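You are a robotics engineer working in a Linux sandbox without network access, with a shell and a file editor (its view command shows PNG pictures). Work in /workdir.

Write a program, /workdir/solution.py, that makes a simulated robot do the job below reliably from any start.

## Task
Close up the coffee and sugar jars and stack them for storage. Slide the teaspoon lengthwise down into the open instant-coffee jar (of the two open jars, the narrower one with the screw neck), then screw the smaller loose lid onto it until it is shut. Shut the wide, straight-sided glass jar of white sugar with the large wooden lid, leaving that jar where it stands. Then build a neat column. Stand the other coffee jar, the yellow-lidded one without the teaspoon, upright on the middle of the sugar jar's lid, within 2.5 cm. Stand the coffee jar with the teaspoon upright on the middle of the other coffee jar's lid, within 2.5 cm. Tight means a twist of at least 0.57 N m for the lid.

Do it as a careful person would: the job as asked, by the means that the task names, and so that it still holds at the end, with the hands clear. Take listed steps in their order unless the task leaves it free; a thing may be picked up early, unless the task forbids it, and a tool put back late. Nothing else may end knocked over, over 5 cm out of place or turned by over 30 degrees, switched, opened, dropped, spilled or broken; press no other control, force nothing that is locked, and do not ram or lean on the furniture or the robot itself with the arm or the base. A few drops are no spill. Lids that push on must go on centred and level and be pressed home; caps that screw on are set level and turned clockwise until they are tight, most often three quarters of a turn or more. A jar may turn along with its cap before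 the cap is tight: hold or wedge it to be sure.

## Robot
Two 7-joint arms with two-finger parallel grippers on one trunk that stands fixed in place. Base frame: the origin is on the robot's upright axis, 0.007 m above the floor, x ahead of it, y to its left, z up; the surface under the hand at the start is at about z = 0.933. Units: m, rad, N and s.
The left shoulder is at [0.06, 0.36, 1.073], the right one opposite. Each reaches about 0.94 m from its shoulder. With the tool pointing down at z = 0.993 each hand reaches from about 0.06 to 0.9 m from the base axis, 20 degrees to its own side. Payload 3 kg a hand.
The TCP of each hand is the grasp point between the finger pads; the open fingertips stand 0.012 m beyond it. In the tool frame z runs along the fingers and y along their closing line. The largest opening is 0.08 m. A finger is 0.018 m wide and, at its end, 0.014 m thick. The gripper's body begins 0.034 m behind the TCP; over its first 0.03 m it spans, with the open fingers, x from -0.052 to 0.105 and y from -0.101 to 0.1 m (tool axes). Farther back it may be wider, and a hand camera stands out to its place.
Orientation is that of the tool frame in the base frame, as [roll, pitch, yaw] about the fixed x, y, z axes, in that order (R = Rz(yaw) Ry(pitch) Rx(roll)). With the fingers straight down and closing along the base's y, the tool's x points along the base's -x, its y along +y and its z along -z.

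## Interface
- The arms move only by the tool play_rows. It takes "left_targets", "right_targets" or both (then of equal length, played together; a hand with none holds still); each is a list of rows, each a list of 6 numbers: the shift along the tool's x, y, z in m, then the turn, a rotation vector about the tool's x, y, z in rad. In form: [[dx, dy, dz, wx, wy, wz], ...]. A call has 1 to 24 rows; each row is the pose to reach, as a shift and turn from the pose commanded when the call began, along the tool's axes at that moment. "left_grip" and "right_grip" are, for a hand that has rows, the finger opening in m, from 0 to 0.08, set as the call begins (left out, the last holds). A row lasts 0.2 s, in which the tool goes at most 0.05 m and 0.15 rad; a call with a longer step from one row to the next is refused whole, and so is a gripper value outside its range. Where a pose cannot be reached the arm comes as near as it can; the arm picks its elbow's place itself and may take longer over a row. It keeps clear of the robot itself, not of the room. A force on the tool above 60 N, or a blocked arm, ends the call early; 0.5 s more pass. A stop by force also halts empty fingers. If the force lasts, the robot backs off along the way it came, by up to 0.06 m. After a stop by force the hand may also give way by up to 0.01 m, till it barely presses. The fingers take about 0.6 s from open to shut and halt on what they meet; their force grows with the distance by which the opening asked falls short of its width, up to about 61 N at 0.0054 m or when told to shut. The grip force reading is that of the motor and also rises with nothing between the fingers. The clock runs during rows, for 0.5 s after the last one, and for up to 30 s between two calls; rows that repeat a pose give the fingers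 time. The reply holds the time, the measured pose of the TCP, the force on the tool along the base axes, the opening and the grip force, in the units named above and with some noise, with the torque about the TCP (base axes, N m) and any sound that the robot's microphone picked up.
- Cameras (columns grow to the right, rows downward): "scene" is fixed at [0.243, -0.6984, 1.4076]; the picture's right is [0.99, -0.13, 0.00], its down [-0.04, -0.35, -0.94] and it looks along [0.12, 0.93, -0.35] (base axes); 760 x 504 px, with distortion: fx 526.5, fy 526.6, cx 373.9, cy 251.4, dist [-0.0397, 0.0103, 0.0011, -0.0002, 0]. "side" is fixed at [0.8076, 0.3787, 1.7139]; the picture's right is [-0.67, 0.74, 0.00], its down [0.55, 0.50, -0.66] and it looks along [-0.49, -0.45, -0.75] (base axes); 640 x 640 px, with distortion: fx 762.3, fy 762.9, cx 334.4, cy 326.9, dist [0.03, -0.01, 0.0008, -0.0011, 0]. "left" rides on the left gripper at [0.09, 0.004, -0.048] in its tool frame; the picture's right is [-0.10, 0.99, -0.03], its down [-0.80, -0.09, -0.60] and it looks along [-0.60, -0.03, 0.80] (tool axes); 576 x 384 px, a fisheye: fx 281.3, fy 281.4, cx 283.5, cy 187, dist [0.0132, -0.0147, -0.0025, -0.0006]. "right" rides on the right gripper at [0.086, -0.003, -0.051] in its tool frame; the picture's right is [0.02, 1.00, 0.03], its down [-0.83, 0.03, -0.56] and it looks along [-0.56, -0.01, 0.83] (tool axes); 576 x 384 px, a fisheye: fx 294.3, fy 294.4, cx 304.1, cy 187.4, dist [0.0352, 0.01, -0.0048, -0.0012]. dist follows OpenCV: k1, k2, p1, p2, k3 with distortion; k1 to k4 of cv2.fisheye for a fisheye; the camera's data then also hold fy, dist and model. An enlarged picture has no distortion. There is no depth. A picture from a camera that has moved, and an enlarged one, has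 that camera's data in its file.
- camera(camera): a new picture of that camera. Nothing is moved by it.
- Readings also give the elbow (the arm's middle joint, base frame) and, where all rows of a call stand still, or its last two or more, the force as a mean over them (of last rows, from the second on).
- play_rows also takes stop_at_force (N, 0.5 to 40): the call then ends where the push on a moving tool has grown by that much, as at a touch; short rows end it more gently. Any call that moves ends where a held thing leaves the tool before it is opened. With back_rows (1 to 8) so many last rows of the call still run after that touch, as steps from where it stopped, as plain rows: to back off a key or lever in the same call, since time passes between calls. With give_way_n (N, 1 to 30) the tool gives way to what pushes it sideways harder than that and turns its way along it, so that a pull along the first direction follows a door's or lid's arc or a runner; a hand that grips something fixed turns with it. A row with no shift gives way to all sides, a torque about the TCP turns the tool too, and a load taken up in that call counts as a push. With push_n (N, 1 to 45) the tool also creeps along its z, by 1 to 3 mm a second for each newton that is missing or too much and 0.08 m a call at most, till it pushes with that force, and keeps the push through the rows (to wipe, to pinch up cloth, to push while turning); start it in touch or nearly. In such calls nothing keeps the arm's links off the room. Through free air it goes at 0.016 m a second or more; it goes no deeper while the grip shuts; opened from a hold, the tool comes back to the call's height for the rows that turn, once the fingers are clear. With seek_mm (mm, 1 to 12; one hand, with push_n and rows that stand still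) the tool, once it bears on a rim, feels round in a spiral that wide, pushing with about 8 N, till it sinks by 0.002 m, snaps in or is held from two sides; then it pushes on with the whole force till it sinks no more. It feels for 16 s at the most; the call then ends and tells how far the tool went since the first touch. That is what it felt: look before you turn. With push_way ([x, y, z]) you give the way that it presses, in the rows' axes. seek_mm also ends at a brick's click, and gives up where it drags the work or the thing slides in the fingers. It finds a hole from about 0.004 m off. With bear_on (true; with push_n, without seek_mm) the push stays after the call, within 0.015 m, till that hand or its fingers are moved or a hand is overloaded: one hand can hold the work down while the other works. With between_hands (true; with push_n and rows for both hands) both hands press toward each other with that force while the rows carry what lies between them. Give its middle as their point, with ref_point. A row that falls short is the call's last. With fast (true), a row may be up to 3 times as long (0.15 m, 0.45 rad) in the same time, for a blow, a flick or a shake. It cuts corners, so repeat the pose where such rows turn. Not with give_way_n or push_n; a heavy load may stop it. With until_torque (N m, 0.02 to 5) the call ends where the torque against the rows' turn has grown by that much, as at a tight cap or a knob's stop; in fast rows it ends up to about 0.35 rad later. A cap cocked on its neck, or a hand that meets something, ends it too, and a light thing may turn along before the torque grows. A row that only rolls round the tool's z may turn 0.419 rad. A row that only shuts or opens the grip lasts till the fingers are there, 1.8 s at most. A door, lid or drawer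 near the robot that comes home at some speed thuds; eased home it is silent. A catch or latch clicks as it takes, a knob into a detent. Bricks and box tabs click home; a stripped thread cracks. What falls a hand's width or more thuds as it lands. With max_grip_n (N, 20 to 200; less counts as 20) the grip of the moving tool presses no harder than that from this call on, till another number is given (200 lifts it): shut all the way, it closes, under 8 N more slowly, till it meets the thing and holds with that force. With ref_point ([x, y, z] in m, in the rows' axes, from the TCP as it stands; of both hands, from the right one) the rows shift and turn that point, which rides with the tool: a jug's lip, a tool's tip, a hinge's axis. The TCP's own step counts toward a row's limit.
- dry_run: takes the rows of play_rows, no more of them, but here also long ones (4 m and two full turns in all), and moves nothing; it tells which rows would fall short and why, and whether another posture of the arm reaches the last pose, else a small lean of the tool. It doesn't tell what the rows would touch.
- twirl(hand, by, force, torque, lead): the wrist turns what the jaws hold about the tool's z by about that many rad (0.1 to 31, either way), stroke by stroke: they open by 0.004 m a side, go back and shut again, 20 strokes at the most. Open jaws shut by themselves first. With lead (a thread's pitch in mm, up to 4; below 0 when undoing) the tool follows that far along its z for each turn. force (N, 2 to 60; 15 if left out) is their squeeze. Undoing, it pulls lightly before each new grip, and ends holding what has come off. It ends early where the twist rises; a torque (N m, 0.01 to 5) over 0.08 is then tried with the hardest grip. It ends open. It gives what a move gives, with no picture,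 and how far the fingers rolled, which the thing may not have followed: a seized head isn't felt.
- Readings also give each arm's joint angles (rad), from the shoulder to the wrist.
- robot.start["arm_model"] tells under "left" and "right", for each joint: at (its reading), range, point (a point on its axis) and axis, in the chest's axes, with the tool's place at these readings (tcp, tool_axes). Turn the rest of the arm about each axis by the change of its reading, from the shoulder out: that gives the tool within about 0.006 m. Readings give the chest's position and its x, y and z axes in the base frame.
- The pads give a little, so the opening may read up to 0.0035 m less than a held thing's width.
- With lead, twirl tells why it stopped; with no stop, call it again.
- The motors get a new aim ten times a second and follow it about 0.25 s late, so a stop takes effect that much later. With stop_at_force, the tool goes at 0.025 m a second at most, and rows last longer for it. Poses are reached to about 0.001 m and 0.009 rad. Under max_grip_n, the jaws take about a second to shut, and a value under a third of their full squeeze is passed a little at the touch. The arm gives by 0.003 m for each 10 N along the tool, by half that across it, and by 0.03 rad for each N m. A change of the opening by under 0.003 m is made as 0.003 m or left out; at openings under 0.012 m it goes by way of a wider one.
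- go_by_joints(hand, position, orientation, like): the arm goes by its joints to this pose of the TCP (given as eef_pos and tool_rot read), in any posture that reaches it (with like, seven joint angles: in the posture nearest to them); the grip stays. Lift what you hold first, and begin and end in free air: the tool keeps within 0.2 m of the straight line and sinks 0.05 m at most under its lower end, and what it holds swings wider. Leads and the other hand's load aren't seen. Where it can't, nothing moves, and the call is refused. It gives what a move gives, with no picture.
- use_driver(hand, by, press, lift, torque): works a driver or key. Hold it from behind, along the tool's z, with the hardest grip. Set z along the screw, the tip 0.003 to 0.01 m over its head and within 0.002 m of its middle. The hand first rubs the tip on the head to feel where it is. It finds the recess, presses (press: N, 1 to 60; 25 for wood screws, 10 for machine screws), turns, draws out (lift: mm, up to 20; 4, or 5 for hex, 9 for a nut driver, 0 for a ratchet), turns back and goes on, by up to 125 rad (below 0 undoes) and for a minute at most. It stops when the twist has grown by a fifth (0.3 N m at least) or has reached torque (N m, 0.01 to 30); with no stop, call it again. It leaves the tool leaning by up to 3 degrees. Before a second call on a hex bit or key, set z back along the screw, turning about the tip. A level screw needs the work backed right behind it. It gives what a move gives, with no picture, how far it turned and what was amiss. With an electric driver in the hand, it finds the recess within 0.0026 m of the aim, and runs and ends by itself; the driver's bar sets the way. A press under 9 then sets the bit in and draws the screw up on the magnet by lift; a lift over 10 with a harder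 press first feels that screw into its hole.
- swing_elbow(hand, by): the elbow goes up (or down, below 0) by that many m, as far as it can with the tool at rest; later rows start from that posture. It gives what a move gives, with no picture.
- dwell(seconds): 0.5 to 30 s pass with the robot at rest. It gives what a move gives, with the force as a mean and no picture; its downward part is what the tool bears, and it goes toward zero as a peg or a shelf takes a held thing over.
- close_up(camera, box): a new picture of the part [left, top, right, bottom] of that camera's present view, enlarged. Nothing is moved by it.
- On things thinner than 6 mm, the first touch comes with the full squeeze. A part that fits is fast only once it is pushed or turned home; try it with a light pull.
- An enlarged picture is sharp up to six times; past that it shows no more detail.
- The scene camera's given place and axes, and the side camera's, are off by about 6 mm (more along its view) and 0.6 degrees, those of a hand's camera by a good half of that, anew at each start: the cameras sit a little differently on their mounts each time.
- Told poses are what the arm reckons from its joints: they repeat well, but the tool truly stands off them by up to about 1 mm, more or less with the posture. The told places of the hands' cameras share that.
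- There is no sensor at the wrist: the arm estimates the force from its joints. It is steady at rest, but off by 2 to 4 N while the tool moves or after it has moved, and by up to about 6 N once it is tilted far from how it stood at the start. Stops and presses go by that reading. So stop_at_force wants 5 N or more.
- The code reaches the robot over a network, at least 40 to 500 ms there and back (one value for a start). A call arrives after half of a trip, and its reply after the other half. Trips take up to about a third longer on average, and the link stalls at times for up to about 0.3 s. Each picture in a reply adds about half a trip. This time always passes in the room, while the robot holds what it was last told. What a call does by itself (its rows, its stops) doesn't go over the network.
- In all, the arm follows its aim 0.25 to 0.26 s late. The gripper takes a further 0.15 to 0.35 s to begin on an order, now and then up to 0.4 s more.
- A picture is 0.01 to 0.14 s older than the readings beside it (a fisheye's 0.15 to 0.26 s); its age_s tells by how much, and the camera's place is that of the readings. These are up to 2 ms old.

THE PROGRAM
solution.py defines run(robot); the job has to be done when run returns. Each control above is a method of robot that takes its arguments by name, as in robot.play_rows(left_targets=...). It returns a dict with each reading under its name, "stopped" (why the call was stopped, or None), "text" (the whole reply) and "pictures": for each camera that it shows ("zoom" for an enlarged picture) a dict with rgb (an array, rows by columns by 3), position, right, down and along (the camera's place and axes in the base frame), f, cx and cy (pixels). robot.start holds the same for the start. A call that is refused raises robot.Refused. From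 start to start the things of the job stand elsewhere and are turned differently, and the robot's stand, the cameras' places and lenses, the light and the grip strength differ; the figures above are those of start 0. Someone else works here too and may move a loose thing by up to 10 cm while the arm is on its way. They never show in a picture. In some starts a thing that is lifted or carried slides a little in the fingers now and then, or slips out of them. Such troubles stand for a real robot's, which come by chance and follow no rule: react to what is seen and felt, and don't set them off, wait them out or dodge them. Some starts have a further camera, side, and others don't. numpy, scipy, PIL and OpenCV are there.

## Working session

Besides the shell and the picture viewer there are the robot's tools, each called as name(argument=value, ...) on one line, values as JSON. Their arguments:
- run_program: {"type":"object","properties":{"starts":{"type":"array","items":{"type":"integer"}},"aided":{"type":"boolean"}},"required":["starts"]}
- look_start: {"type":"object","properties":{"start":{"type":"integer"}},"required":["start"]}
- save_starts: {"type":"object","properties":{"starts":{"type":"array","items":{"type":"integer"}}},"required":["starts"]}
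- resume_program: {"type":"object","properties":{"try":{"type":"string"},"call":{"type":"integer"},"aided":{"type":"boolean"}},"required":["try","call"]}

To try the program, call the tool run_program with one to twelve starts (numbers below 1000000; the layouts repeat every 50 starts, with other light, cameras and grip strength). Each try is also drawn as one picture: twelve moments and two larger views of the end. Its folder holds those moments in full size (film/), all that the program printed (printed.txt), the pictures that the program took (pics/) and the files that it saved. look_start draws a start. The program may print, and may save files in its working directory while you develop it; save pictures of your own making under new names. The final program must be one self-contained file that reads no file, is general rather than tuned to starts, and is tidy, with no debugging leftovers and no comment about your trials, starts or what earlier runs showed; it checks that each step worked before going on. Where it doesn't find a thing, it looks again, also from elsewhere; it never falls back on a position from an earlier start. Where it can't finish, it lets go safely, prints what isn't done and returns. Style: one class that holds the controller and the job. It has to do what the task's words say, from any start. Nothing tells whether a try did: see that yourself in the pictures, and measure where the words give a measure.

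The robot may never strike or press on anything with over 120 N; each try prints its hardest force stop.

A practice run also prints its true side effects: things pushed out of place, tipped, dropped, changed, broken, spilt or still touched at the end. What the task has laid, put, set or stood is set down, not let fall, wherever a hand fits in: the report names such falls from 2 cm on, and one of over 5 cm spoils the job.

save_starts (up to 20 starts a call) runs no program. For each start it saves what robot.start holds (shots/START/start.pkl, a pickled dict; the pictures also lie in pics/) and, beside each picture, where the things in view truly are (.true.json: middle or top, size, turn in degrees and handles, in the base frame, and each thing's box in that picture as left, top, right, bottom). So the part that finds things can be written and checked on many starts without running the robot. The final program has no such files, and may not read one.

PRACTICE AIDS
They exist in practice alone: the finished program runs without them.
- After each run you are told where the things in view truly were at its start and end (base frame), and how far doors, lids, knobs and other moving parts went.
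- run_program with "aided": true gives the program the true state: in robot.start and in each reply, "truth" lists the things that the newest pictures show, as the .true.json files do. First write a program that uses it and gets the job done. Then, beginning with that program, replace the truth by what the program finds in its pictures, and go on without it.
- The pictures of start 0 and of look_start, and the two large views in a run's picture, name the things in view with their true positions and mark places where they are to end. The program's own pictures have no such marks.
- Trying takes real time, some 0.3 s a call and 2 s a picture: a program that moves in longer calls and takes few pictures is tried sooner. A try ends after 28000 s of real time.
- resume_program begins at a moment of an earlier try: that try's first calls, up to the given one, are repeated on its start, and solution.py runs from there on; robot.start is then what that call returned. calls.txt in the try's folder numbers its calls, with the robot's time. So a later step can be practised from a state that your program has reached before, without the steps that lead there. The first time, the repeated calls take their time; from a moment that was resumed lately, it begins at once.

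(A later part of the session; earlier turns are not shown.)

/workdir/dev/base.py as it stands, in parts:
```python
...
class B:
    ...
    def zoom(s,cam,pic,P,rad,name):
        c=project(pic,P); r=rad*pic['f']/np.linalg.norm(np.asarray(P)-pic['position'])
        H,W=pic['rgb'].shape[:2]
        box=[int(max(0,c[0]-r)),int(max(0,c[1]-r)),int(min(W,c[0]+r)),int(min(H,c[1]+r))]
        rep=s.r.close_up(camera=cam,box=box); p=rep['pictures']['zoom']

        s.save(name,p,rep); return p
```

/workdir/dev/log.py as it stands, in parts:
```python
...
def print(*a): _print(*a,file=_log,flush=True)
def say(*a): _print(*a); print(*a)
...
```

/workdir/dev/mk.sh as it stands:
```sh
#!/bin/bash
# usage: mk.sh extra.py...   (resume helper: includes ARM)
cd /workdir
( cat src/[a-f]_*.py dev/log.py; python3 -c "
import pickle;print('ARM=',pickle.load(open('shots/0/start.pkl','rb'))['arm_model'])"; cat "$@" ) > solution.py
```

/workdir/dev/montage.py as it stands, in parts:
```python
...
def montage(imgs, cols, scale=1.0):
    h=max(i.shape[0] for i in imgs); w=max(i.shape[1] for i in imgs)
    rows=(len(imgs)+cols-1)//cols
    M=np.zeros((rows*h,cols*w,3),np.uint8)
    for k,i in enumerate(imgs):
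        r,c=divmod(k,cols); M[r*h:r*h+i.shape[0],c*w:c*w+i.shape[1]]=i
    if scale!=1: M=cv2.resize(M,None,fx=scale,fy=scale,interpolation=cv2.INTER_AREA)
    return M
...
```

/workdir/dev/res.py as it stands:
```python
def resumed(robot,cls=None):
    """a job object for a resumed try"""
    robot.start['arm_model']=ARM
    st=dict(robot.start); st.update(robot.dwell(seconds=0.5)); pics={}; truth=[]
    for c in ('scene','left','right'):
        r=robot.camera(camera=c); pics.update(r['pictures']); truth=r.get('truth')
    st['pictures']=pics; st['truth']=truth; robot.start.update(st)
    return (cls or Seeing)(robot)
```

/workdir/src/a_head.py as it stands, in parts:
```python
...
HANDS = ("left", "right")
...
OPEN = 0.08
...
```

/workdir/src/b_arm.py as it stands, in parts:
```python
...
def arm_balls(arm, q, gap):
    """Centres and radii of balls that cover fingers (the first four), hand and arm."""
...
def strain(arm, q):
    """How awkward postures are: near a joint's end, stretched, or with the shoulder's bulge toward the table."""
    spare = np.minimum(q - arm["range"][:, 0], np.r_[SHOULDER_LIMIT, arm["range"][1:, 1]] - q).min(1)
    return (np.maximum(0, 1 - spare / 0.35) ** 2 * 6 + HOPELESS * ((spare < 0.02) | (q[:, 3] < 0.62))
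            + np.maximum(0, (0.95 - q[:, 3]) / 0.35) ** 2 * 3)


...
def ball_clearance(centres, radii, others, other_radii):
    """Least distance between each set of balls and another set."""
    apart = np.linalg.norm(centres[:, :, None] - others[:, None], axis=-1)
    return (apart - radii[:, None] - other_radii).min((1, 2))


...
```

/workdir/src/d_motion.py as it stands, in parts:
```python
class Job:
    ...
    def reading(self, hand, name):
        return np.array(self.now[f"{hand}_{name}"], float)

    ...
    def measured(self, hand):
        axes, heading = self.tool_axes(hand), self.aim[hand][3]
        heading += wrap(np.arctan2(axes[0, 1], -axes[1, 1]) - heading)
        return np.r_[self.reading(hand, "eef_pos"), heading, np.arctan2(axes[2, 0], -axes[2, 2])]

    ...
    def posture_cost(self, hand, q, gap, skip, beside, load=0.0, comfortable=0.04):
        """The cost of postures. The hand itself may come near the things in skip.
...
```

run_program(starts=[402,405,407,409,411,416,418,425,427,431,433,435])

```text
start 402: the program ran to its end; ended at 660 s after 321 calls; force stops 0; side effects: none; picture: runs/062_start402/film.png
truly, at the start (base frame, m): teaspoon middle [0.346, -0.034, 0.947], turned 9.0 degrees; coffee jar top [0.311, 0.105, 0.944], turned 133.0 degrees; coffee jar middle [0.311, 0.105, 1.022], turned 133.0 degrees; glass storage jar middle [0.569, -0.115, 1.022], turned -86.0 degrees; coffee jar middle [0.527, 0.034, 1.022], turned 0.0 degrees; lid middle [0.343, -0.189, 0.953], turned -91.0 degrees; lid middle [0.527, 0.034, 1.094], turned 0.0 degrees; lid middle [0.537, 0.212, 0.953], turned -84.0 degrees
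truly, at the end (base frame, m): teaspoon middle [0.574, -0.117, 1.353], turned -12.0 degrees; coffee jar top [0.571, -0.115, 1.29], turned 81.0 degrees; coffee jar middle [0.571, -0.115, 1.368], turned 81.0 degrees; glass storage jar middle [0.569, -0.115, 1.022], turned -86.0 degrees; coffee jar middle [0.569, -0.115, 1.201], turned 0.0 degrees; lid middle [0.569, -0.115, 1.107], turned -93.0 degrees; lid middle [0.569, -0.115, 1.273], turned 0.0 degrees; enamel mug middle [0.382, -0.554, 0.98], turned -128.0 degrees; lid middle [0.571, -0.115, 1.44], turned -33.0 degrees
truly, parts that move: spray bottle trigger turns from 0 (shut) to 20 (open) degrees: -0 at the start, -0 to -0 on the way, -0 at the end
The job is done.

start 405: the program ran to its end; ended at 1359 s after 631 calls; force stops 0; side effects: none; picture: runs/062_start405/film.png
truly, at the start (base frame, m): teaspoon middle [0.322, 0.064, 0.949], turned -75.0 degrees; coffee jar top [0.407, 0.081, 0.946], turned 81.0 degrees; coffee jar middle [0.407, 0.081, 1.024], turned 81.0 degrees; glass storage jar middle [0.426, -0.167, 1.024], turned 22.0 degrees; coffee jar middle [0.543, -0.092, 1.024], turned -178.0 degrees; lid middle [0.289, -0.224, 0.955], turned -91.0 degrees; lid middle [0.543, -0.092, 1.096], turned -178.0 degrees; spray bottle trigger middle [0.711, -0.542, 1.167], turned to -0.0 degrees (shut 0.0, open 20.0)
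truly, at the end (base frame, m): teaspoon middle [0.426, -0.164, 1.355], turned 73.0 degrees; coffee jar top [0.424, -0.167, 1.292], turned -75.0 degrees; coffee jar middle [0.424, -0.167, 1.37], turned -75.0 degrees; glass storage jar middle [0.426, -0.167, 1.024], turned 22.0 degrees; coffee jar middle [0.425, -0.167, 1.203], turned -176.0 degrees; lid middle [0.426, -0.167, 1.109], turned -95.0 degrees; lid middle [0.425, -0.167, 1.275], turned -176.0 degrees; enamel mug middle [0.286, -0.548, 0.982], turned -41.0 degrees
truly, parts that move: spray bottle trigger turns from 0 (shut) to 20 (open) degrees: -0 at the start, -0 to -0 on the way, -0 at the end
Trouble while putting the teaspoon into the coffee jar: the left hand has lost its firm hold
Trouble while putting the teaspoon into the coffee jar: the left hand has lost its firm hold
Trouble while standing the jar with the teaspoon on top: the left hand has lost its firm hold
Trouble while standing the jar with the teaspoon on top: the left hand has lost its firm hold
Trouble while standing the jar with the teaspoon on top: the left hand has lost its firm hold
Trouble while standing the jar with the teaspoon on top: the left hand has lost its firm hold
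The job is done.

start 407: the program ran to its end; ended at 744 s after 360 calls; force stops 0; side effects: none; picture: runs/062_start407/film.png
truly, at the start (base frame, m): teaspoon middle [0.252, 0.284, 0.943], turned 23.0 degrees; coffee jar top [0.355, 0.167, 0.94], turned -154.0 degrees; coffee jar middle [0.355, 0.167, 1.017], turned -154.0 degrees; glass storage jar middle [0.44, -0.085, 1.018], turned 67.0 degrees; coffee jar middle [0.486, 0.116, 1.017], turned 172.0 degrees; lid middle [0.281, -0.085, 0.948], turned -84.0 degrees; lid middle [0.486, 0.116, 1.089], turned 172.0 degrees; lid middle [0.478, 0.289, 0.949], turned -86.0 degrees
truly, at the end (base frame, m): teaspoon middle [0.437, -0.087, 1.349], turned -169.0 degrees; coffee jar top [0.44, -0.086, 1.286], turned 70.0 degrees; coffee jar middle [0.44, -0.086, 1.363], turned 70.0 degrees; glass storage jar middle [0.44, -0.085, 1.018], turned 67.0 degrees; coffee jar middle [0.44, -0.086, 1.197], turned 171.0 degrees; lid middle [0.44, -0.085, 1.102], turned -85.0 degrees; lid middle [0.44, -0.086, 1.269], turned 171.0 degrees; lid middle [0.44, -0.086, 1.435], turned -84.0 degrees; enamel mug middle [0.321, -0.428, 0.976], turned -122.0 degrees
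truly, parts that move: spray bottle trigger turns from 0 (shut) to 20 (open) degrees: -0 at the start, -0 to -0 on the way, -0 at the end
The job is done.

start 409: the program ran to its end; ended at 742 s after 384 calls; force stops 0; side effects: none; picture: runs/062_start409/film.png
truly, at the start (base frame, m): teaspoon middle [0.485, 0.079, 0.953], turned 71.0 degrees; coffee jar top [0.551, 0.268, 0.95], turned -81.0 degrees; coffee jar middle [0.551, 0.268, 1.027], turned -81.0 degrees; glass storage jar middle [0.628, -0.166, 1.028], turned 96.0 degrees; coffee jar middle [0.717, 0.017, 1.027], turned -104.0 degrees; lid middle [0.507, -0.175, 0.959], turned -84.0 degrees; lid middle [0.717, 0.017, 1.099], turned -104.0 degrees
truly, at the end (base frame, m): teaspoon middle [0.626, -0.166, 1.359], turned 169.0 degrees; coffee jar top [0.63, -0.166, 1.296], turned 78.0 degrees; coffee jar middle [0.63, -0.166, 1.373], turned 78.0 degrees; glass storage jar middle [0.628, -0.166, 1.028], turned 96.0 degrees; coffee jar middle [0.629, -0.166, 1.207], turned -104.0 degrees; lid middle [0.628, -0.166, 1.113], turned -84.0 degrees; lid middle [0.629, -0.166, 1.279], turned -104.0 degrees; lid middle [0.63, -0.166, 1.445], turned 22.0 degrees
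truly, parts that move: spray bottle trigger turns from 0 (shut) to 20 (open) degrees: -0 at the start, -0 to -0 on the way, -0 at the end
The job is done.

start 411: the program ran to its end; ended at 169 s after 85 calls; force stops 0; side effects: teaspoon was dropped, not set down; picture: runs/062_start411/film.png
truly, at the start (base frame, m): teaspoon middle [0.537, -0.001, 0.946], turned -28.0 degrees; coffee jar top [0.612, 0.175, 0.943], turned -125.0 degrees; coffee jar middle [0.612, 0.175, 1.021], turned -125.0 degrees; glass storage jar middle [0.697, -0.255, 1.021], turned 123.0 degrees; coffee jar middle [0.801, 0.097, 1.021], turned -91.0 degrees; lid middle [0.597, -0.121, 0.952], turned -79.0 degrees; lid middle [0.801, 0.097, 1.093], turned -91.0 degrees; lid middle [0.759, 0.265, 0.952], turned -88.0 degrees
truly, at the end (base frame, m): teaspoon middle [0.617, 0.178, 1.008], turned 112.0 degrees; coffee jar top [0.612, 0.176, 0.943], turned -125.0 degrees; coffee jar middle [0.612, 0.176, 1.021], turned -125.0 degrees; glass storage jar middle [0.697, -0.255, 1.021], turned 123.0 degrees; coffee jar middle [0.801, 0.097, 1.021], turned -91.0 degrees; lid middle [0.597, -0.121, 0.952], turned -79.0 degrees; lid middle [0.801, 0.097, 1.093], turned -91.0 degrees
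truly, parts that move: spray bottle trigger turns from 0 (shut) to 20 (open) degrees: -0 at the start, -0 to -0 on the way, -0 at the end
Trouble while putting the teaspoon into the coffee jar: the left arm was stopped (stopped (left hand): the held thing left the tool; the commanded pose is now the measured one)
Trouble while putting the teaspoon into the coffee jar: no clear way to park an arm
Trouble while putting the teaspoon into the coffee jar: no clear way to park an arm
Trouble while putting the teaspoon into the coffee jar: no clear way to park an arm
Trouble while putting the teaspoon into the coffee jar: no clear way to park an arm
Not done: putting the teaspoon into the coffee jar; setting the cap on that jar; screwing the cap down; tightening the cap; shutting the sugar jar; standing the full coffee jar on the sugar jar; standing the jar with the teaspoon on top

start 416: the program ran to its end; ended at 1010 s after 454 calls; force stops 0; side effects: none; picture: runs/062_start416/film.png
truly, at the start (base frame, m): teaspoon middle [0.365, -0.001, 0.938], turned -127.0 degrees; coffee jar top [0.268, 0.132, 0.935], turned 160.0 degrees; coffee jar middle [0.268, 0.132, 1.013], turned 160.0 degrees; glass storage jar middle [0.439, -0.289, 1.013], turned 34.0 degrees; coffee jar middle [0.548, 0.077, 1.013], turned -130.0 degrees; lid middle [0.314, -0.171, 0.944], turned -87.0 degrees; lid middle [0.548, 0.077, 1.085], turned -130.0 degrees; spray bottle trigger middle [0.786, -0.425, 1.156], turned to -0.0 degrees (shut 0.0, open 20.0); saucer middle [0.644, -0.372, 0.942], turned -52.0 degrees; spray bottle middle [0.802, -0.459, 1.067], turned -64.0 degrees; enamel mug middle [0.406, -0.477, 0.971], turned -51.0 degrees
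truly, at the end (base frame, m): teaspoon middle [0.442, -0.289, 1.344], turned 15.0 degrees; coffee jar middle [0.439, -0.289, 1.358], turned 76.0 degrees; glass storage jar middle [0.439, -0.289, 1.013], turned 34.0 degrees; coffee jar middle [0.439, -0.289, 1.192], turned 151.0 degrees; lid middle [0.439, -0.289, 1.098], turned -121.0 degrees; lid middle [0.439, -0.289, 1.264], turned 151.0 degrees; lid middle [0.439, -0.289, 1.43], turned -105.0 degrees
truly, parts that move: spray bottle trigger turns from 0 (shut) to 20 (open) degrees: -0 at the start, -0 to -0 on the way, -0 at the end
Trouble while putting the teaspoon into the coffee jar: the teaspoon does not stay where it was seen
The job is done.

start 418: the program ran to its end; ended at 700 s after 342 calls; force stops 0; side effects: none; picture: runs/062_start418/film.png
truly, at the start (base frame, m): teaspoon middle [0.262, 0.001, 0.944], turned -8.0 degrees; coffee jar middle [0.217, 0.176, 1.018], turned -81.0 degrees; glass storage jar middle [0.416, -0.006, 1.019], turned 20.0 degrees; coffee jar middle [0.509, 0.156, 1.018], turned 95.0 degrees; lid middle [0.304, -0.104, 0.949], turned -89.0 degrees; lid middle [0.509, 0.156, 1.09], turned 95.0 degrees; lid middle [0.468, 0.3, 0.95], turned -83.0 degrees
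truly, at the end (base frame, m): teaspoon middle [0.414, -0.009, 1.35], turned -150.0 degrees; coffee jar top [0.416, -0.006, 1.287], turned 87.0 degrees; coffee jar middle [0.416, -0.006, 1.364], turned 87.0 degrees; glass storage jar middle [0.417, -0.007, 1.019], turned 20.0 degrees; coffee jar middle [0.417, -0.006, 1.198], turned 95.0 degrees; lid middle [0.417, -0.007, 1.104], turned -92.0 degrees; lid middle [0.417, -0.006, 1.27], turned 95.0 degrees; enamel mug middle [0.417, -0.399, 0.977], turned -62.0 degrees
truly, parts that move: spray bottle trigger turns from 0 (shut) to 20 (open) degrees: -0 at the start, -0 to -0 on the way, -0 at the end
The job is done.

start 425: the program ran to its end; ended at 733 s after 320 calls; force stops 0; side effects: none; picture: runs/062_start425/film.png
truly, at the start (base frame, m): teaspoon middle [0.278, 0.112, 0.939], turned 91.0 degrees; coffee jar top [0.381, 0.185, 0.936], turned 104.0 degrees; coffee jar middle [0.381, 0.185, 1.013], turned 104.0 degrees; glass storage jar middle [0.532, -0.15, 1.014], turned -3.0 degrees; coffee jar middle [0.533, 0.102, 1.013], turned -82.0 degrees; lid middle [0.298, -0.122, 0.945], turned -97.0 degrees; lid middle [0.533, 0.102, 1.085], turned -82.0 degrees; lid middle [0.521, 0.257, 0.945], turned -87.0 degrees
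truly, at the end (base frame, m): teaspoon middle [0.534, -0.154, 1.345], turned -77.0 degrees; coffee jar top [0.534, -0.151, 1.282], turned 75.0 degrees; coffee jar middle [0.534, -0.151, 1.359], turned 75.0 degrees; glass storage jar middle [0.532, -0.15, 1.014], turned -3.0 degrees; coffee jar middle [0.534, -0.151, 1.193], turned -78.0 degrees; lid middle [0.532, -0.15, 1.099], turned -93.0 degrees; lid middle [0.534, -0.151, 1.265], turned -78.0 degrees; lid middle [0.534, -0.151, 1.431], turned -134.0 degrees; enamel mug middle [0.336, -0.433, 0.972], turned -88.0 degrees; spray bottle trigger middle [0.722, -0.443, 1.157], turned to -0.0 degrees (shut 0.0, open 20.0)
truly, parts that move: spray bottle trigger turns from 0 (shut) to 20 (open) degrees: -0 at the start, -0 to -0 on the way, -0 at the end
The job is done.

start 427: the program ran to its end; ended at 1301 s after 774 calls; force stops 0; side effects: none; picture: runs/062_start427/film.png
truly, at the start (base frame, m): teaspoon middle [0.215, 0.151, 0.948], turned 126.0 degrees; coffee jar top [0.328, 0.12, 0.945], turned 102.0 degrees; coffee jar middle [0.328, 0.12, 1.023], turned 102.0 degrees; glass storage jar middle [0.448, -0.202, 1.023], turned -144.0 degrees; coffee jar middle [0.493, 0.096, 1.023], turned -142.0 degrees; lid middle [0.281, -0.189, 0.954], turned -85.0 degrees; lid middle [0.493, 0.096, 1.095], turned -142.0 degrees
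truly, at the end (base frame, m): teaspoon middle [0.215, 0.151, 0.948], turned 126.0 degrees; coffee jar top [0.328, 0.12, 0.945], turned 102.0 degrees; coffee jar middle [0.328, 0.12, 1.023], turned 102.0 degrees; glass storage jar middle [0.448, -0.202, 1.023], turned -144.0 degrees; coffee jar middle [0.493, 0.096, 1.023], turned -142.0 degrees; lid middle [0.281, -0.189, 0.954], turned -85.0 degrees; lid middle [0.493, 0.096, 1.095], turned -142.0 degrees; enamel mug middle [0.4, -0.578, 0.981], turned -67.0 degrees
truly, parts that move: spray bottle trigger turns from 0 (shut) to 20 (open) degrees: -0 at the start, -0 to -0 on the way, -0 at the end
Trouble while putting the teaspoon into the coffee jar: the teaspoon cannot be made out
Trouble while putting the teaspoon into the coffee jar: the teaspoon cannot be made out
Trouble while putting the teaspoon into the coffee jar: the teaspoon cannot be made out
Trouble while putting the teaspoon into the coffee jar: the teaspoon cannot be made out
Trouble while putting the teaspoon into the coffee jar: the teaspoon cannot be made out
Not done: putting the teaspoon into the coffee jar; setting the cap on that jar; screwing the cap down; tightening the cap; shutting the sugar jar; standing the full coffee jar on the sugar jar; standing the jar with the teaspoon on top

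start 431: the program ran to its end; ended at 953 s after 453 calls; force stops 0; side effects: coffee jar tipped; coffee jar was dropped, not set down; coffee jar/cap was dropped, not set down; picture: runs/062_start431/film.png
truly, at the start (base frame, m): teaspoon middle [0.395, 0.031, 0.951], turned -118.0 degrees; coffee jar top [0.421, 0.164, 0.948], turned -173.0 degrees; coffee jar middle [0.421, 0.164, 1.026], turned -173.0 degrees; glass storage jar middle [0.53, -0.138, 1.026], turned 120.0 degrees; coffee jar middle [0.564, 0.007, 1.026], turned -108.0 degrees; lid middle [0.296, -0.168, 0.957], turned -93.0 degrees; lid middle [0.564, 0.007, 1.098], turned -108.0 degrees; spray bottle trigger middle [0.697, -0.51, 1.169], turned to -0.0 degrees (shut 0.0, open 20.0); saucer middle [0.506, -0.31, 0.954], turned -126.0 degrees
truly, at the end (base frame, m): teaspoon middle [0.36, 0.345, 1.012], turned -3.0 degrees; coffee jar top [0.357, 0.342, 0.948], turned 19.0 degrees; coffee jar middle [0.357, 0.342, 1.026], turned 19.0 degrees; glass storage jar middle [0.53, -0.138, 1.026], turned 120.0 degrees; coffee jar middle [0.384, 0.712, 0.044], turned 105.0 degrees; lid middle [0.53, -0.138, 1.111], turned -92.0 degrees; lid middle [0.454, 0.73, 0.044], turned 105.0 degrees; lid middle [0.357, 0.342, 1.098], turned 124.0 degrees
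truly, parts that move: spray bottle trigger turns from 0 (shut) to 20 (open) degrees: -0 at the start, -0 to -0 on the way, -0 at the end
Trouble while putting the teaspoon into the coffee jar: a move ended early (stopped in row 4 (right hand): the held thing left the tool; the commanded pose is now the measured one)
Trouble while standing the full coffee jar on the sugar jar: a move ended early (stopped in row 10 (right hand): the held thing left the tool; the commanded pose is now the measured one)
Trouble while standing the full coffee jar on the sugar jar: the full coffee jar cannot be made out
Trouble while standing the full coffee jar on the sugar jar: no clear way to park an arm
Trouble while standing the full coffee jar on the sugar jar: no clear way to park an arm
Trouble while standing the full coffee jar on the sugar jar: no clear way to park an arm
Not done: standing the full coffee jar on the sugar jar; standing the jar with the teaspoon on top

start 433: the program ran to its end; ended at 760 s after 367 calls; force stops 0; side effects: none; picture: runs/062_start433/film.png
truly, at the start (base frame, m): teaspoon middle [0.286, 0.071, 0.938], turned 179.0 degrees; coffee jar top [0.449, 0.231, 0.935], turned -25.0 degrees; coffee jar middle [0.449, 0.231, 1.012], turned -25.0 degrees; glass storage jar middle [0.534, -0.138, 1.013], turned -133.0 degrees; coffee jar middle [0.564, 0.073, 1.012], turned -7.0 degrees; lid middle [0.329, -0.127, 0.944], turned -94.0 degrees; lid middle [0.564, 0.073, 1.084], turned -7.0 degrees; lid middle [0.572, 0.221, 0.944], turned -95.0 degrees; saucer middle [0.557, -0.286, 0.941], turned -55.0 degrees; spray bottle trigger middle [0.727, -0.48, 1.156], turned to -0.0 degrees (shut 0.0, open 20.0)
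truly, at the end (base frame, m): teaspoon middle [0.529, -0.135, 1.344], turned 111.0 degrees; coffee jar top [0.531, -0.138, 1.281], turned -161.0 degrees; coffee jar middle [0.531, -0.138, 1.359], turned -161.0 degrees; glass storage jar middle [0.534, -0.138, 1.013], turned -133.0 degrees; coffee jar middle [0.534, -0.138, 1.192], turned -7.0 degrees; lid middle [0.534, -0.138, 1.098], turned -95.0 degrees; lid middle [0.534, -0.138, 1.264], turned -7.0 degrees; lid middle [0.531, -0.138, 1.431], turned 76.0 degrees; enamel mug middle [0.38, -0.495, 0.971], turned -120.0 degrees; spray bottle trigger middle [0.727, -0.48, 1.156], turned to -0.0 degrees (shut 0.0, open 20.0)
truly, parts that move: spray bottle trigger turns from 0 (shut) to 20 (open) degrees: -0 at the start, -0 to -0 on the way, -0 at the end
The job is done.

start 435: the program ran to its end; ended at 701 s after 360 calls; force stops 0; side effects: none; picture: runs/062_start435/film.png
truly, at the start (base frame, m): teaspoon middle [0.367, -0.05, 0.939], turned 47.0 degrees; coffee jar top [0.302, 0.104, 0.936], turned 145.0 degrees; coffee jar middle [0.302, 0.104, 1.013], turned 145.0 degrees; glass storage jar middle [0.337, -0.387, 1.014], turned 78.0 degrees; coffee jar middle [0.541, -0.157, 1.013], turned 34.0 degrees; lid middle [0.306, -0.224, 0.944], turned -91.0 degrees; lid middle [0.541, -0.157, 1.085], turned 34.0 degrees
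truly, at the end (base frame, m): teaspoon middle [0.34, -0.386, 1.345], turned 9.0 degrees; coffee jar top [0.337, -0.386, 1.281], turned 70.0 degrees; coffee jar middle [0.337, -0.386, 1.359], turned 70.0 degrees; glass storage jar middle [0.337, -0.387, 1.014], turned 78.0 degrees; coffee jar middle [0.336, -0.387, 1.192], turned -47.0 degrees; lid middle [0.337, -0.387, 1.098], turned -94.0 degrees; lid middle [0.336, -0.387, 1.264], turned -47.0 degrees; lid middle [0.337, -0.386, 1.431], turned -86.0 degrees; enamel mug middle [0.28, -0.576, 0.972], turned -51.0 degrees
truly, parts that move: spray bottle trigger turns from 0 (shut) to 20 (open) degrees: -0 at the start, -0 to -0 on the way, -0 at the end
The job is done.
```

View /workdir/runs/062_start411/film.png

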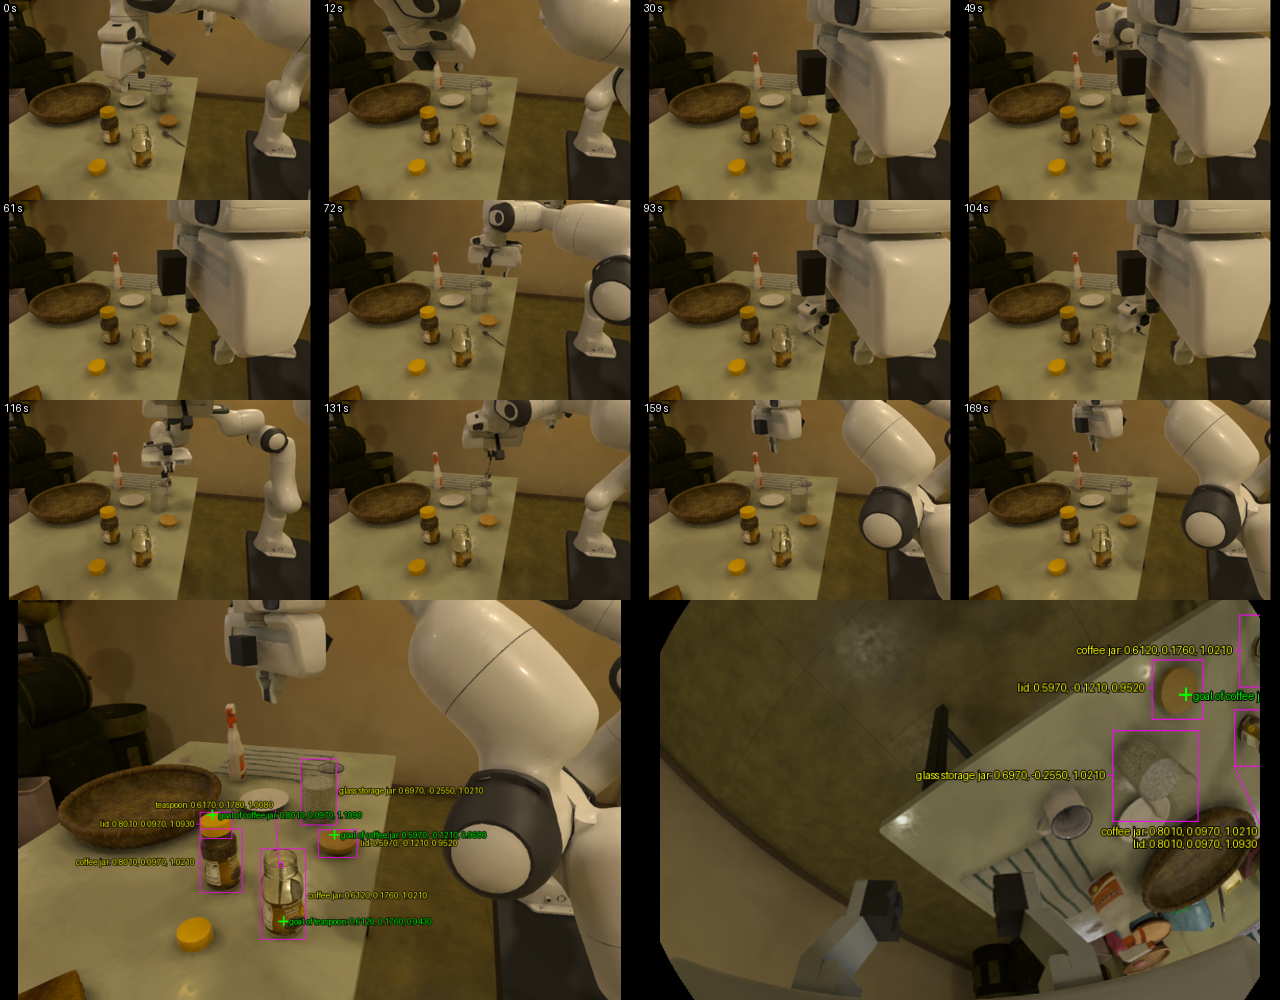

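View /workdir/runs/062_start431/film.png

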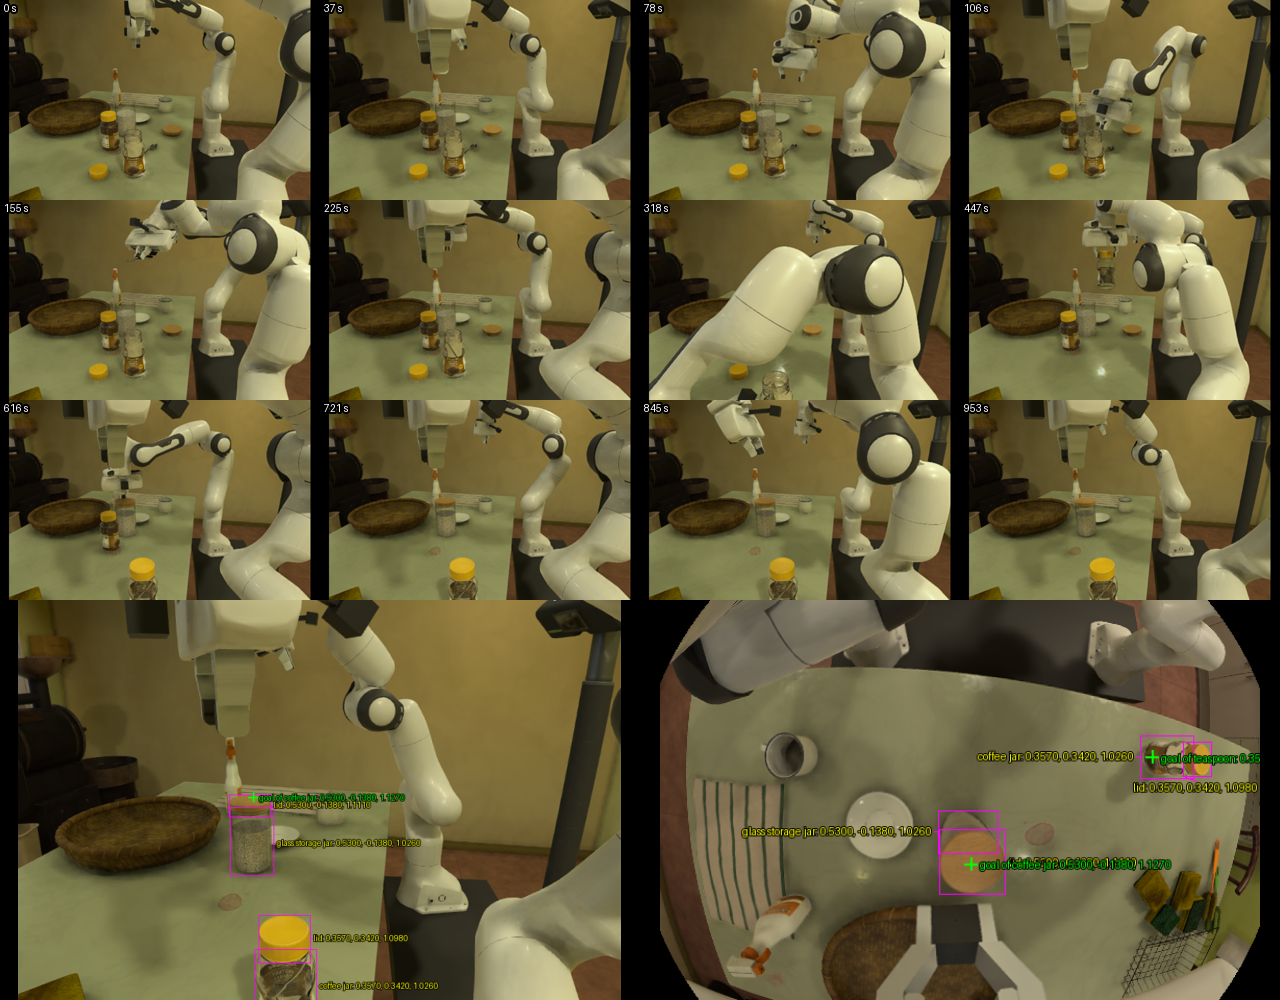

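```bash
cd /workdir; ls runs/062_start411 runs/062_start411/pics | tr '\n' ' '; tail -22 runs/062_start411/calls.txt | tr '\n' ';'; echo; awk '{printf "%s:%s ",$1,substr($4,1,2)}' runs/062_start431/calls.txt | cut -c1500-
```

```text
runs/062_start411: calls.txt film film.png pics printed.txt solution.py  runs/062_start411/pics: 000_left.json 000_left.png 000_right.json 000_right.png 000_scene.json 000_scene.png 000_side.json 000_side.png 005_left.json 005_left.png 008_left.json 008_left.png 013_left.json 013_left.png 020_right.json 020_right.png 024_right.json 024_right.png 027_right.json 027_right.png 031_zoom.json 031_zoom.png 035_zoom.json 035_zoom.png 039_zoom.json 039_zoom.png 045_zoom.json 045_zoom.png 049_zoom.json 049_zoom.png 054_zoom.json 054_zoom.png 063_zoom.json 063_zoom.png 090_zoom.json 090_zoom.png 095_zoom.json 095_zoom.png 64 126.0 s play_rows;65 127.2 s play_rows;66 130.8 s go_by_joints;67 134.0 s go_by_joints;68 135.2 s play_rows;69 136.4 s dwell;70 136.7 s close_up;71 140.3 s go_by_joints;72 143.6 s go_by_joints;73 144.8 s dwell;74 145.1 s close_up;75 146.9 s go_by_joints;76 149.7 s dwell;77 151.7 s play_rows;78 154.8 s dwell;79 155.9 s play_rows;80 158.9 s dwell;81 160.4 s play_rows;82 163.4 s dwell;83 164.6 s play_rows;84 167.6 s dwell;85 168.8 s play_rows;
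pl 231:pl 232:pl 233:pl 234:pl 235:go 236:dw 237:cl 238:go 239:go 240:go 241:dw 242:cl 243:go 244:dw 245:cl 246:go 247:dw 248:cl 249:go 250:go 251:pl 252:go 253:pl 254:pl 255:dw 256:cl 257:pl 258:pl 259:pl 260:pl 261:pl 262:pl 263:pl 264:pl 265:pl 266:pl 267:go 268:go 269:pl 270:pl 271:pl 272:pl 273:pl 274:pl 275:pl 276:pl 277:pl 278:pl 279:pl 280:pl 281:pl 282:pl 283:pl 284:pl 285:pl 286:pl 287:dw 288:dw 289:pl 290:dw 291:pl 292:dw 293:pl 294:pl 295:go 296:dw 297:cl 298:go 299:dw 300:cl 301:go 302:dw 303:cl 304:go 305:dw 306:cl 307:go 308:pl 309:pl 310:dw 311:cl 312:pl 313:pl 314:pl 315:pl 316:pl 317:pl 318:dw 319:pl 320:go 321:dw 322:cl 323:go 324:dw 325:cl 326:go 327:dw 328:cl 329:go 330:dw 331:cl 332:go 333:go 334:dw 335:ca 336:go 337:dw 338:ca 339:go 340:go 341:dw 342:ca 343:go 344:go 345:go 346:dw 347:ca 348:go 349:dw 350:ca 351:go 352:dw 353:ca 354:go 355:dw 356:ca 357:go 358:go 359:dw 360:cl 361:go 362:go 363:dw 364:cl 365:go 366:dw 367:ca 368:go 369:dw 370:ca 371:go 372:go 373:dw 374:ca 375:go 376:go 377:dw 378:ca 379:go 380:dw 381:ca 382:go 383:dw 384:ca 385:go 386:go 387:go 388:dw 389:ca 390:go 391:dw 392:cl 393:go 394:dw 395:cl 396:go 397:go 398:dw 399:ca 400:go 401:dw 402:ca 403:go 404:go 405:dw 406:ca 407:go 408:go 409:dw 410:ca 411:go 412:dw 413:ca 414:go 415:dw 416:ca 417:go 418:go 419:go 420:dw 421:cl 422:go 423:dw 424:cl 425:go 426:go 427:dw 428:ca 429:go 430:dw 431:ca 432:go 433:dw 434:ca 435:go 436:go 437:dw 438:ca 439:go 440:dw 441:ca 442:go 443:dw 444:ca 445:dw 446:pl 447:dw 448:pl 449:dw 450:pl 451:dw 452:pl 
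```

```bash
cd /workdir && cat dev/montage.py && python - <<'E'
import cv2,glob,sys
sys.path.insert(0,'dev')
from montage import montage
f=sorted(glob.glob('runs/062_start427/pics/*zoom.png'))[4:10]+sorted(glob.glob('runs/062_start416/pics/*zoom.png'))[4:10]
print(f)
cv2.imwrite('view/a.jpg',montage([cv2.resize(cv2.imread(x),(320,320)) for x in f],4),[1,92])
E
cat > dev/r14.py <<'E'
def run(robot):
    j=resumed(robot)
    for h in HANDS:
        q=j.reading(h,'joint angles'); arm=j.arms[h]; c,r=arm_balls(arm,q[None],OPEN)
        say(h,j.measured(h),j.reading(h,'finger_gap'),q,'strain',strain(arm,q[None]),'cam',ball_clearance(c,r,j.fixed_cameras[None],0.07),'cost',j.posture_cost(h,q[None],OPEN,(),None))
    say(j.fixed_cameras, j.tr)
    with contextlib.suppress(robot.Refused): say(robot.camera(camera='side')['pictures']['side']['position'])
E
dev/mk.sh dev/seeing.py dev/res.py dev/r14.py
```

```text
import sys, pickle, numpy as np, cv2
def montage(imgs, cols, scale=1.0):
    h=max(i.shape[0] for i in imgs); w=max(i.shape[1] for i in imgs)
    rows=(len(imgs)+cols-1)//cols
    M=np.zeros((rows*h,cols*w,3),np.uint8)
    for k,i in enumerate(imgs):
        r,c=divmod(k,cols); M[r*h:r*h+i.shape[0],c*w:c*w+i.shape[1]]=i
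    if scale!=1: M=cv2.resize(M,None,fx=scale,fy=scale,interpolation=cv2.INTER_AREA)
    return M
if __name__=='__main__':
    cam=sys.argv[1]; a,b=int(sys.argv[2]),int(sys.argv[3])
    imgs=[]
    for s in range(a,b):
        d=pickle.load(open(f'shots/{s}/start.pkl','rb'))
        if cam not in d['pictures']: continue
        i=d['pictures'][cam]['rgb'][:,:,::-1].copy()
        cv2.putText(i,str(s),(10,30),0,1,(0,0,255),2)
        imgs.append(i)
    cv2.imwrite(f'view/m_{cam}_{a}.jpg',montage(imgs,int(sys.argv[4]),float(sys.argv[5])),[1,92])
['runs/062_start427/pics/045_zoom.png', 'runs/062_start427/pics/050_zoom.png', 'runs/062_start427/pics/057_zoom.png', 'runs/062_start427/pics/062_zoom.png', 'runs/062_start427/pics/066_zoom.png', 'runs/062_start427/pics/073_zoom.png', 'runs/062_start416/pics/048_zoom.png', 'runs/062_start416/pics/052_zoom.png', 'runs/062_start416/pics/060_zoom.png', 'runs/062_start416/pics/066_zoom.png', 'runs/062_start416/pics/070_zoom.png', 'runs/062_start416/pics/077_zoom.png']
```

View /workdir/view/a.jpg

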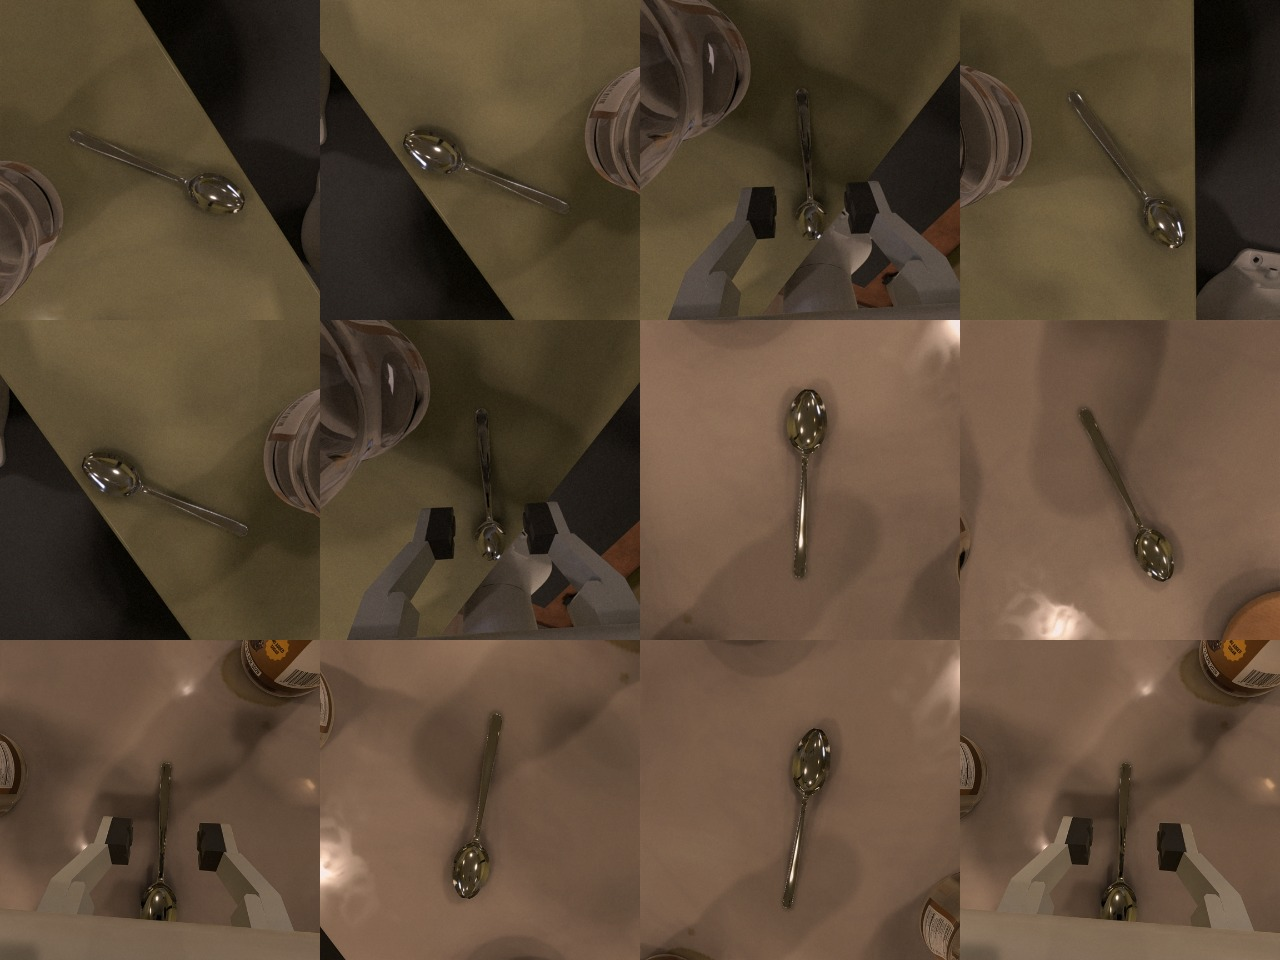

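resume_program(try="062_start411", call=77, aided=true)

```text
start 411: the program ran to its end; ended at 155 s after 5 calls; force stops 0; side effects: teaspoon was dropped, not set down; picture: runs/063_start411/film.png
truly, at the start (base frame, m): teaspoon middle [0.537, -0.001, 0.946], turned -28.0 degrees; coffee jar top [0.612, 0.175, 0.943], turned -125.0 degrees; coffee jar middle [0.612, 0.175, 1.021], turned -125.0 degrees; glass storage jar middle [0.697, -0.255, 1.021], turned 123.0 degrees; coffee jar middle [0.801, 0.097, 1.021], turned -91.0 degrees; lid middle [0.597, -0.121, 0.952], turned -79.0 degrees; lid middle [0.801, 0.097, 1.093], turned -91.0 degrees; lid middle [0.759, 0.265, 0.952], turned -88.0 degrees
truly, at the end (base frame, m): teaspoon middle [0.617, 0.178, 1.008], turned 112.0 degrees; coffee jar top [0.612, 0.176, 0.943], turned -125.0 degrees; coffee jar middle [0.612, 0.176, 1.021], turned -125.0 degrees; glass storage jar middle [0.697, -0.255, 1.021], turned 123.0 degrees; coffee jar middle [0.801, 0.097, 1.021], turned -91.0 degrees; lid middle [0.597, -0.121, 0.952], turned -79.0 degrees; lid middle [0.801, 0.097, 1.093], turned -91.0 degrees
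truly, parts that move: spray bottle trigger turns from 0 (shut) to 20 (open) degrees: -0 at the start, -0 to -0 on the way, -0 at the end
left [0.6105 0.1761 1.3904 4.1902 0.003 ] 0.0 [ 0.349  0.496 -0.072  0.471  0.045  2.175  1.361] strain [105.619] cam [0.2931] cost [105.619]
right [ 0.3601 -0.5     1.3893  2.642   0.002 ] 0.0353 [-0.421 -0.532 -0.01   1.752 -0.002  1.922  0.068] strain [0.] cam [0.9232] cost [0.]
[[0.3504 0.6948 1.5211]] {'spoon': array([  0.617,   0.178,   1.008, 112.   , 113.   ,   0.939,   1.076]), 'sugar': array([  0.697,  -0.255,   1.021, 123.   ,   0.   ,   0.939,   1.103]), 'wood': array([  0.597,  -0.121,   0.952, -79.   ,   0.   ,   0.939,   0.965]), 'jar': array([   0.612,    0.176,    1.021, -125.   ,    0.   ,    0.939,    1.102]), 'full': array([  0.801,   0.097,   1.021, -91.   ,   0.   ,   0.939,   1.102])}
[-0.3948  1.1212  1.6516]
```

resume_program(try="062_start431", call=315, aided=true)

```text
start 431: the program ran to its end; ended at 689 s after 5 calls; force stops 0; side effects: coffee jar is still touched; picture: runs/064_start431/film.png
truly, at the start (base frame, m): teaspoon middle [0.395, 0.031, 0.951], turned -118.0 degrees; coffee jar top [0.421, 0.164, 0.948], turned -173.0 degrees; coffee jar middle [0.421, 0.164, 1.026], turned -173.0 degrees; glass storage jar middle [0.53, -0.138, 1.026], turned 120.0 degrees; coffee jar middle [0.564, 0.007, 1.026], turned -108.0 degrees; lid middle [0.296, -0.168, 0.957], turned -93.0 degrees; lid middle [0.564, 0.007, 1.098], turned -108.0 degrees; spray bottle trigger middle [0.697, -0.51, 1.169], turned to -0.0 degrees (shut 0.0, open 20.0); saucer middle [0.506, -0.31, 0.954], turned -126.0 degrees
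truly, at the end (base frame, m): coffee jar middle [0.393, 0.346, 1.026], turned 15.0 degrees; glass storage jar middle [0.53, -0.138, 1.026], turned 120.0 degrees; coffee jar middle [0.564, 0.007, 1.026], turned -108.0 degrees; lid middle [0.53, -0.138, 1.111], turned -92.0 degrees; lid middle [0.564, 0.007, 1.098], turned -108.0 degrees; saucer middle [0.506, -0.31, 0.954], turned -126.0 degrees; lid middle [0.393, 0.346, 1.098], turned 120.0 degrees; badly stained scouring sponge middle [0.708, 0.385, 0.964]; woven bamboo tray middle [0.897, -0.261, 0.984], turned -76.0 degrees
truly, parts that move: spray bottle trigger turns from 0 (shut) to 20 (open) degrees: -0 at the start, -0 to -0 on the way, -0 at the end
left [0.3597 0.4998 1.3943 3.6442 0.002 ] 0.0494 [-0.417 -0.524 -0.01   1.731 -0.007  1.936  0.073] strain [0.] cam [0.0971] cost [0.]
right [0.5589 0.0097 1.0107 5.7648 1.571 ] 0.0725 [ 0.44   0.51   0.592  2.028 -1.808  1.731 -0.709] strain [0.] cam [0.598] cost [0.]
[[0.2734 0.7531 1.4152]] {'spoon': array([  0.395,   0.343,   1.011, -19.   ,  67.   ,   0.943,   1.079]), 'sugar': array([  0.53 ,  -0.138,   1.026, 120.   ,   0.   ,   0.944,   1.108]), 'wood': array([  0.53 ,  -0.138,   1.111, -92.   ,   0.   ,   1.099,   1.124]), 'jar': array([ 0.393,  0.346,  1.026, 15.   ,  0.   ,  0.944,  1.107]), 'full': array([   0.564,    0.007,    1.026, -108.   ,    0.   ,    0.944,    1.107]), 'cap': array([  0.393,   0.346,   1.098, 120.   ,   0.   ,   1.085,   1.111])}
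[-0.3699  0.9059  2.2196]
```

```bash
cd /workdir && cat > solution.py <<'E'
def run(robot):
    s=robot.start
    print([l for l in s['text'].split('\n') if any(k in l for k in ('stop','heard','gap','finger_force','eef','contact'))])
    for i in range(4):
        r=robot.camera(camera='scene')
        print(r.get('t'),[(t['name'][:6],t['centre'],t['tilt']) for t in r['truth'] if 'centre' in t and t['name'] in ('coffee jar','teaspoon')])
E
sed -n '312,319p' runs/062_start431/calls.txt
```

```text
312 674.7 s play_rows
313 678.7 s play_rows
314 682.8 s play_rows
315 684.5 s play_rows
316 686.5 s play_rows
317 689.1 s play_rows
318 692.0 s dwell
319 694.6 s play_rows
```

resume_program(try="062_start431", call=317, aided=true)

```text
start 431: the program ran to its end; ended at 691 s after 4 calls; force stops 0; side effects: coffee jar was dropped, not set down; coffee jar was let fall 7 cm into its place; picture: runs/065_start431/film.png
truly, at the start (base frame, m): teaspoon middle [0.395, 0.031, 0.951], turned -118.0 degrees; coffee jar top [0.421, 0.164, 0.948], turned -173.0 degrees; coffee jar middle [0.421, 0.164, 1.026], turned -173.0 degrees; glass storage jar middle [0.53, -0.138, 1.026], turned 120.0 degrees; coffee jar middle [0.564, 0.007, 1.026], turned -108.0 degrees; lid middle [0.296, -0.168, 0.957], turned -93.0 degrees; lid middle [0.564, 0.007, 1.098], turned -108.0 degrees; spray bottle trigger middle [0.697, -0.51, 1.169], turned to -0.0 degrees (shut 0.0, open 20.0); saucer middle [0.506, -0.31, 0.954], turned -126.0 degrees
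truly, at the end (base frame, m): coffee jar middle [0.393, 0.346, 1.026], turned 15.0 degrees; glass storage jar middle [0.53, -0.138, 1.026], turned 120.0 degrees; coffee jar middle [0.561, 0.003, 1.026], turned -110.0 degrees; lid middle [0.53, -0.138, 1.111], turned -92.0 degrees; lid middle [0.561, 0.003, 1.098], turned -110.0 degrees; lid middle [0.393, 0.346, 1.098], turned 120.0 degrees; saucer middle [0.506, -0.31, 0.954], turned -126.0 degrees
truly, parts that move: spray bottle trigger turns from 0 (shut) to 20 (open) degrees: -0 at the start, -0 to -0 on the way, -0 at the end
['left_eef_pos: [0.3594, 0.4998, 1.3943]', 'left_contact_force: [-2.3, 0.4, 0.0]', 'left_finger_gap: 0.0494', 'left_finger_force: 0.1', 'right_eef_pos: [0.5582, 0.0098, 1.1645]', 'right_contact_force: [2.3, 1.6, 1.8]', 'right_finger_gap: 0.0101', 'right_finger_force: 0.0', 'stopped in row 7 (right hand): the held thing left the tool; the commanded pose is now the measured one']
None [('coffee', [0.393, 0.346, 1.026], 0), ('coffee', [0.558, 0.008, 1.027], 4)]
None [('coffee', [0.393, 0.346, 1.026], 0), ('coffee', [0.561, 0.002, 1.026], 1)]
None [('coffee', [0.393, 0.346, 1.026], 0), ('coffee', [0.561, 0.004, 1.026], 1)]
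None [('coffee', [0.393, 0.346, 1.026], 0), ('coffee', [0.561, 0.003, 1.026], 1)]
```

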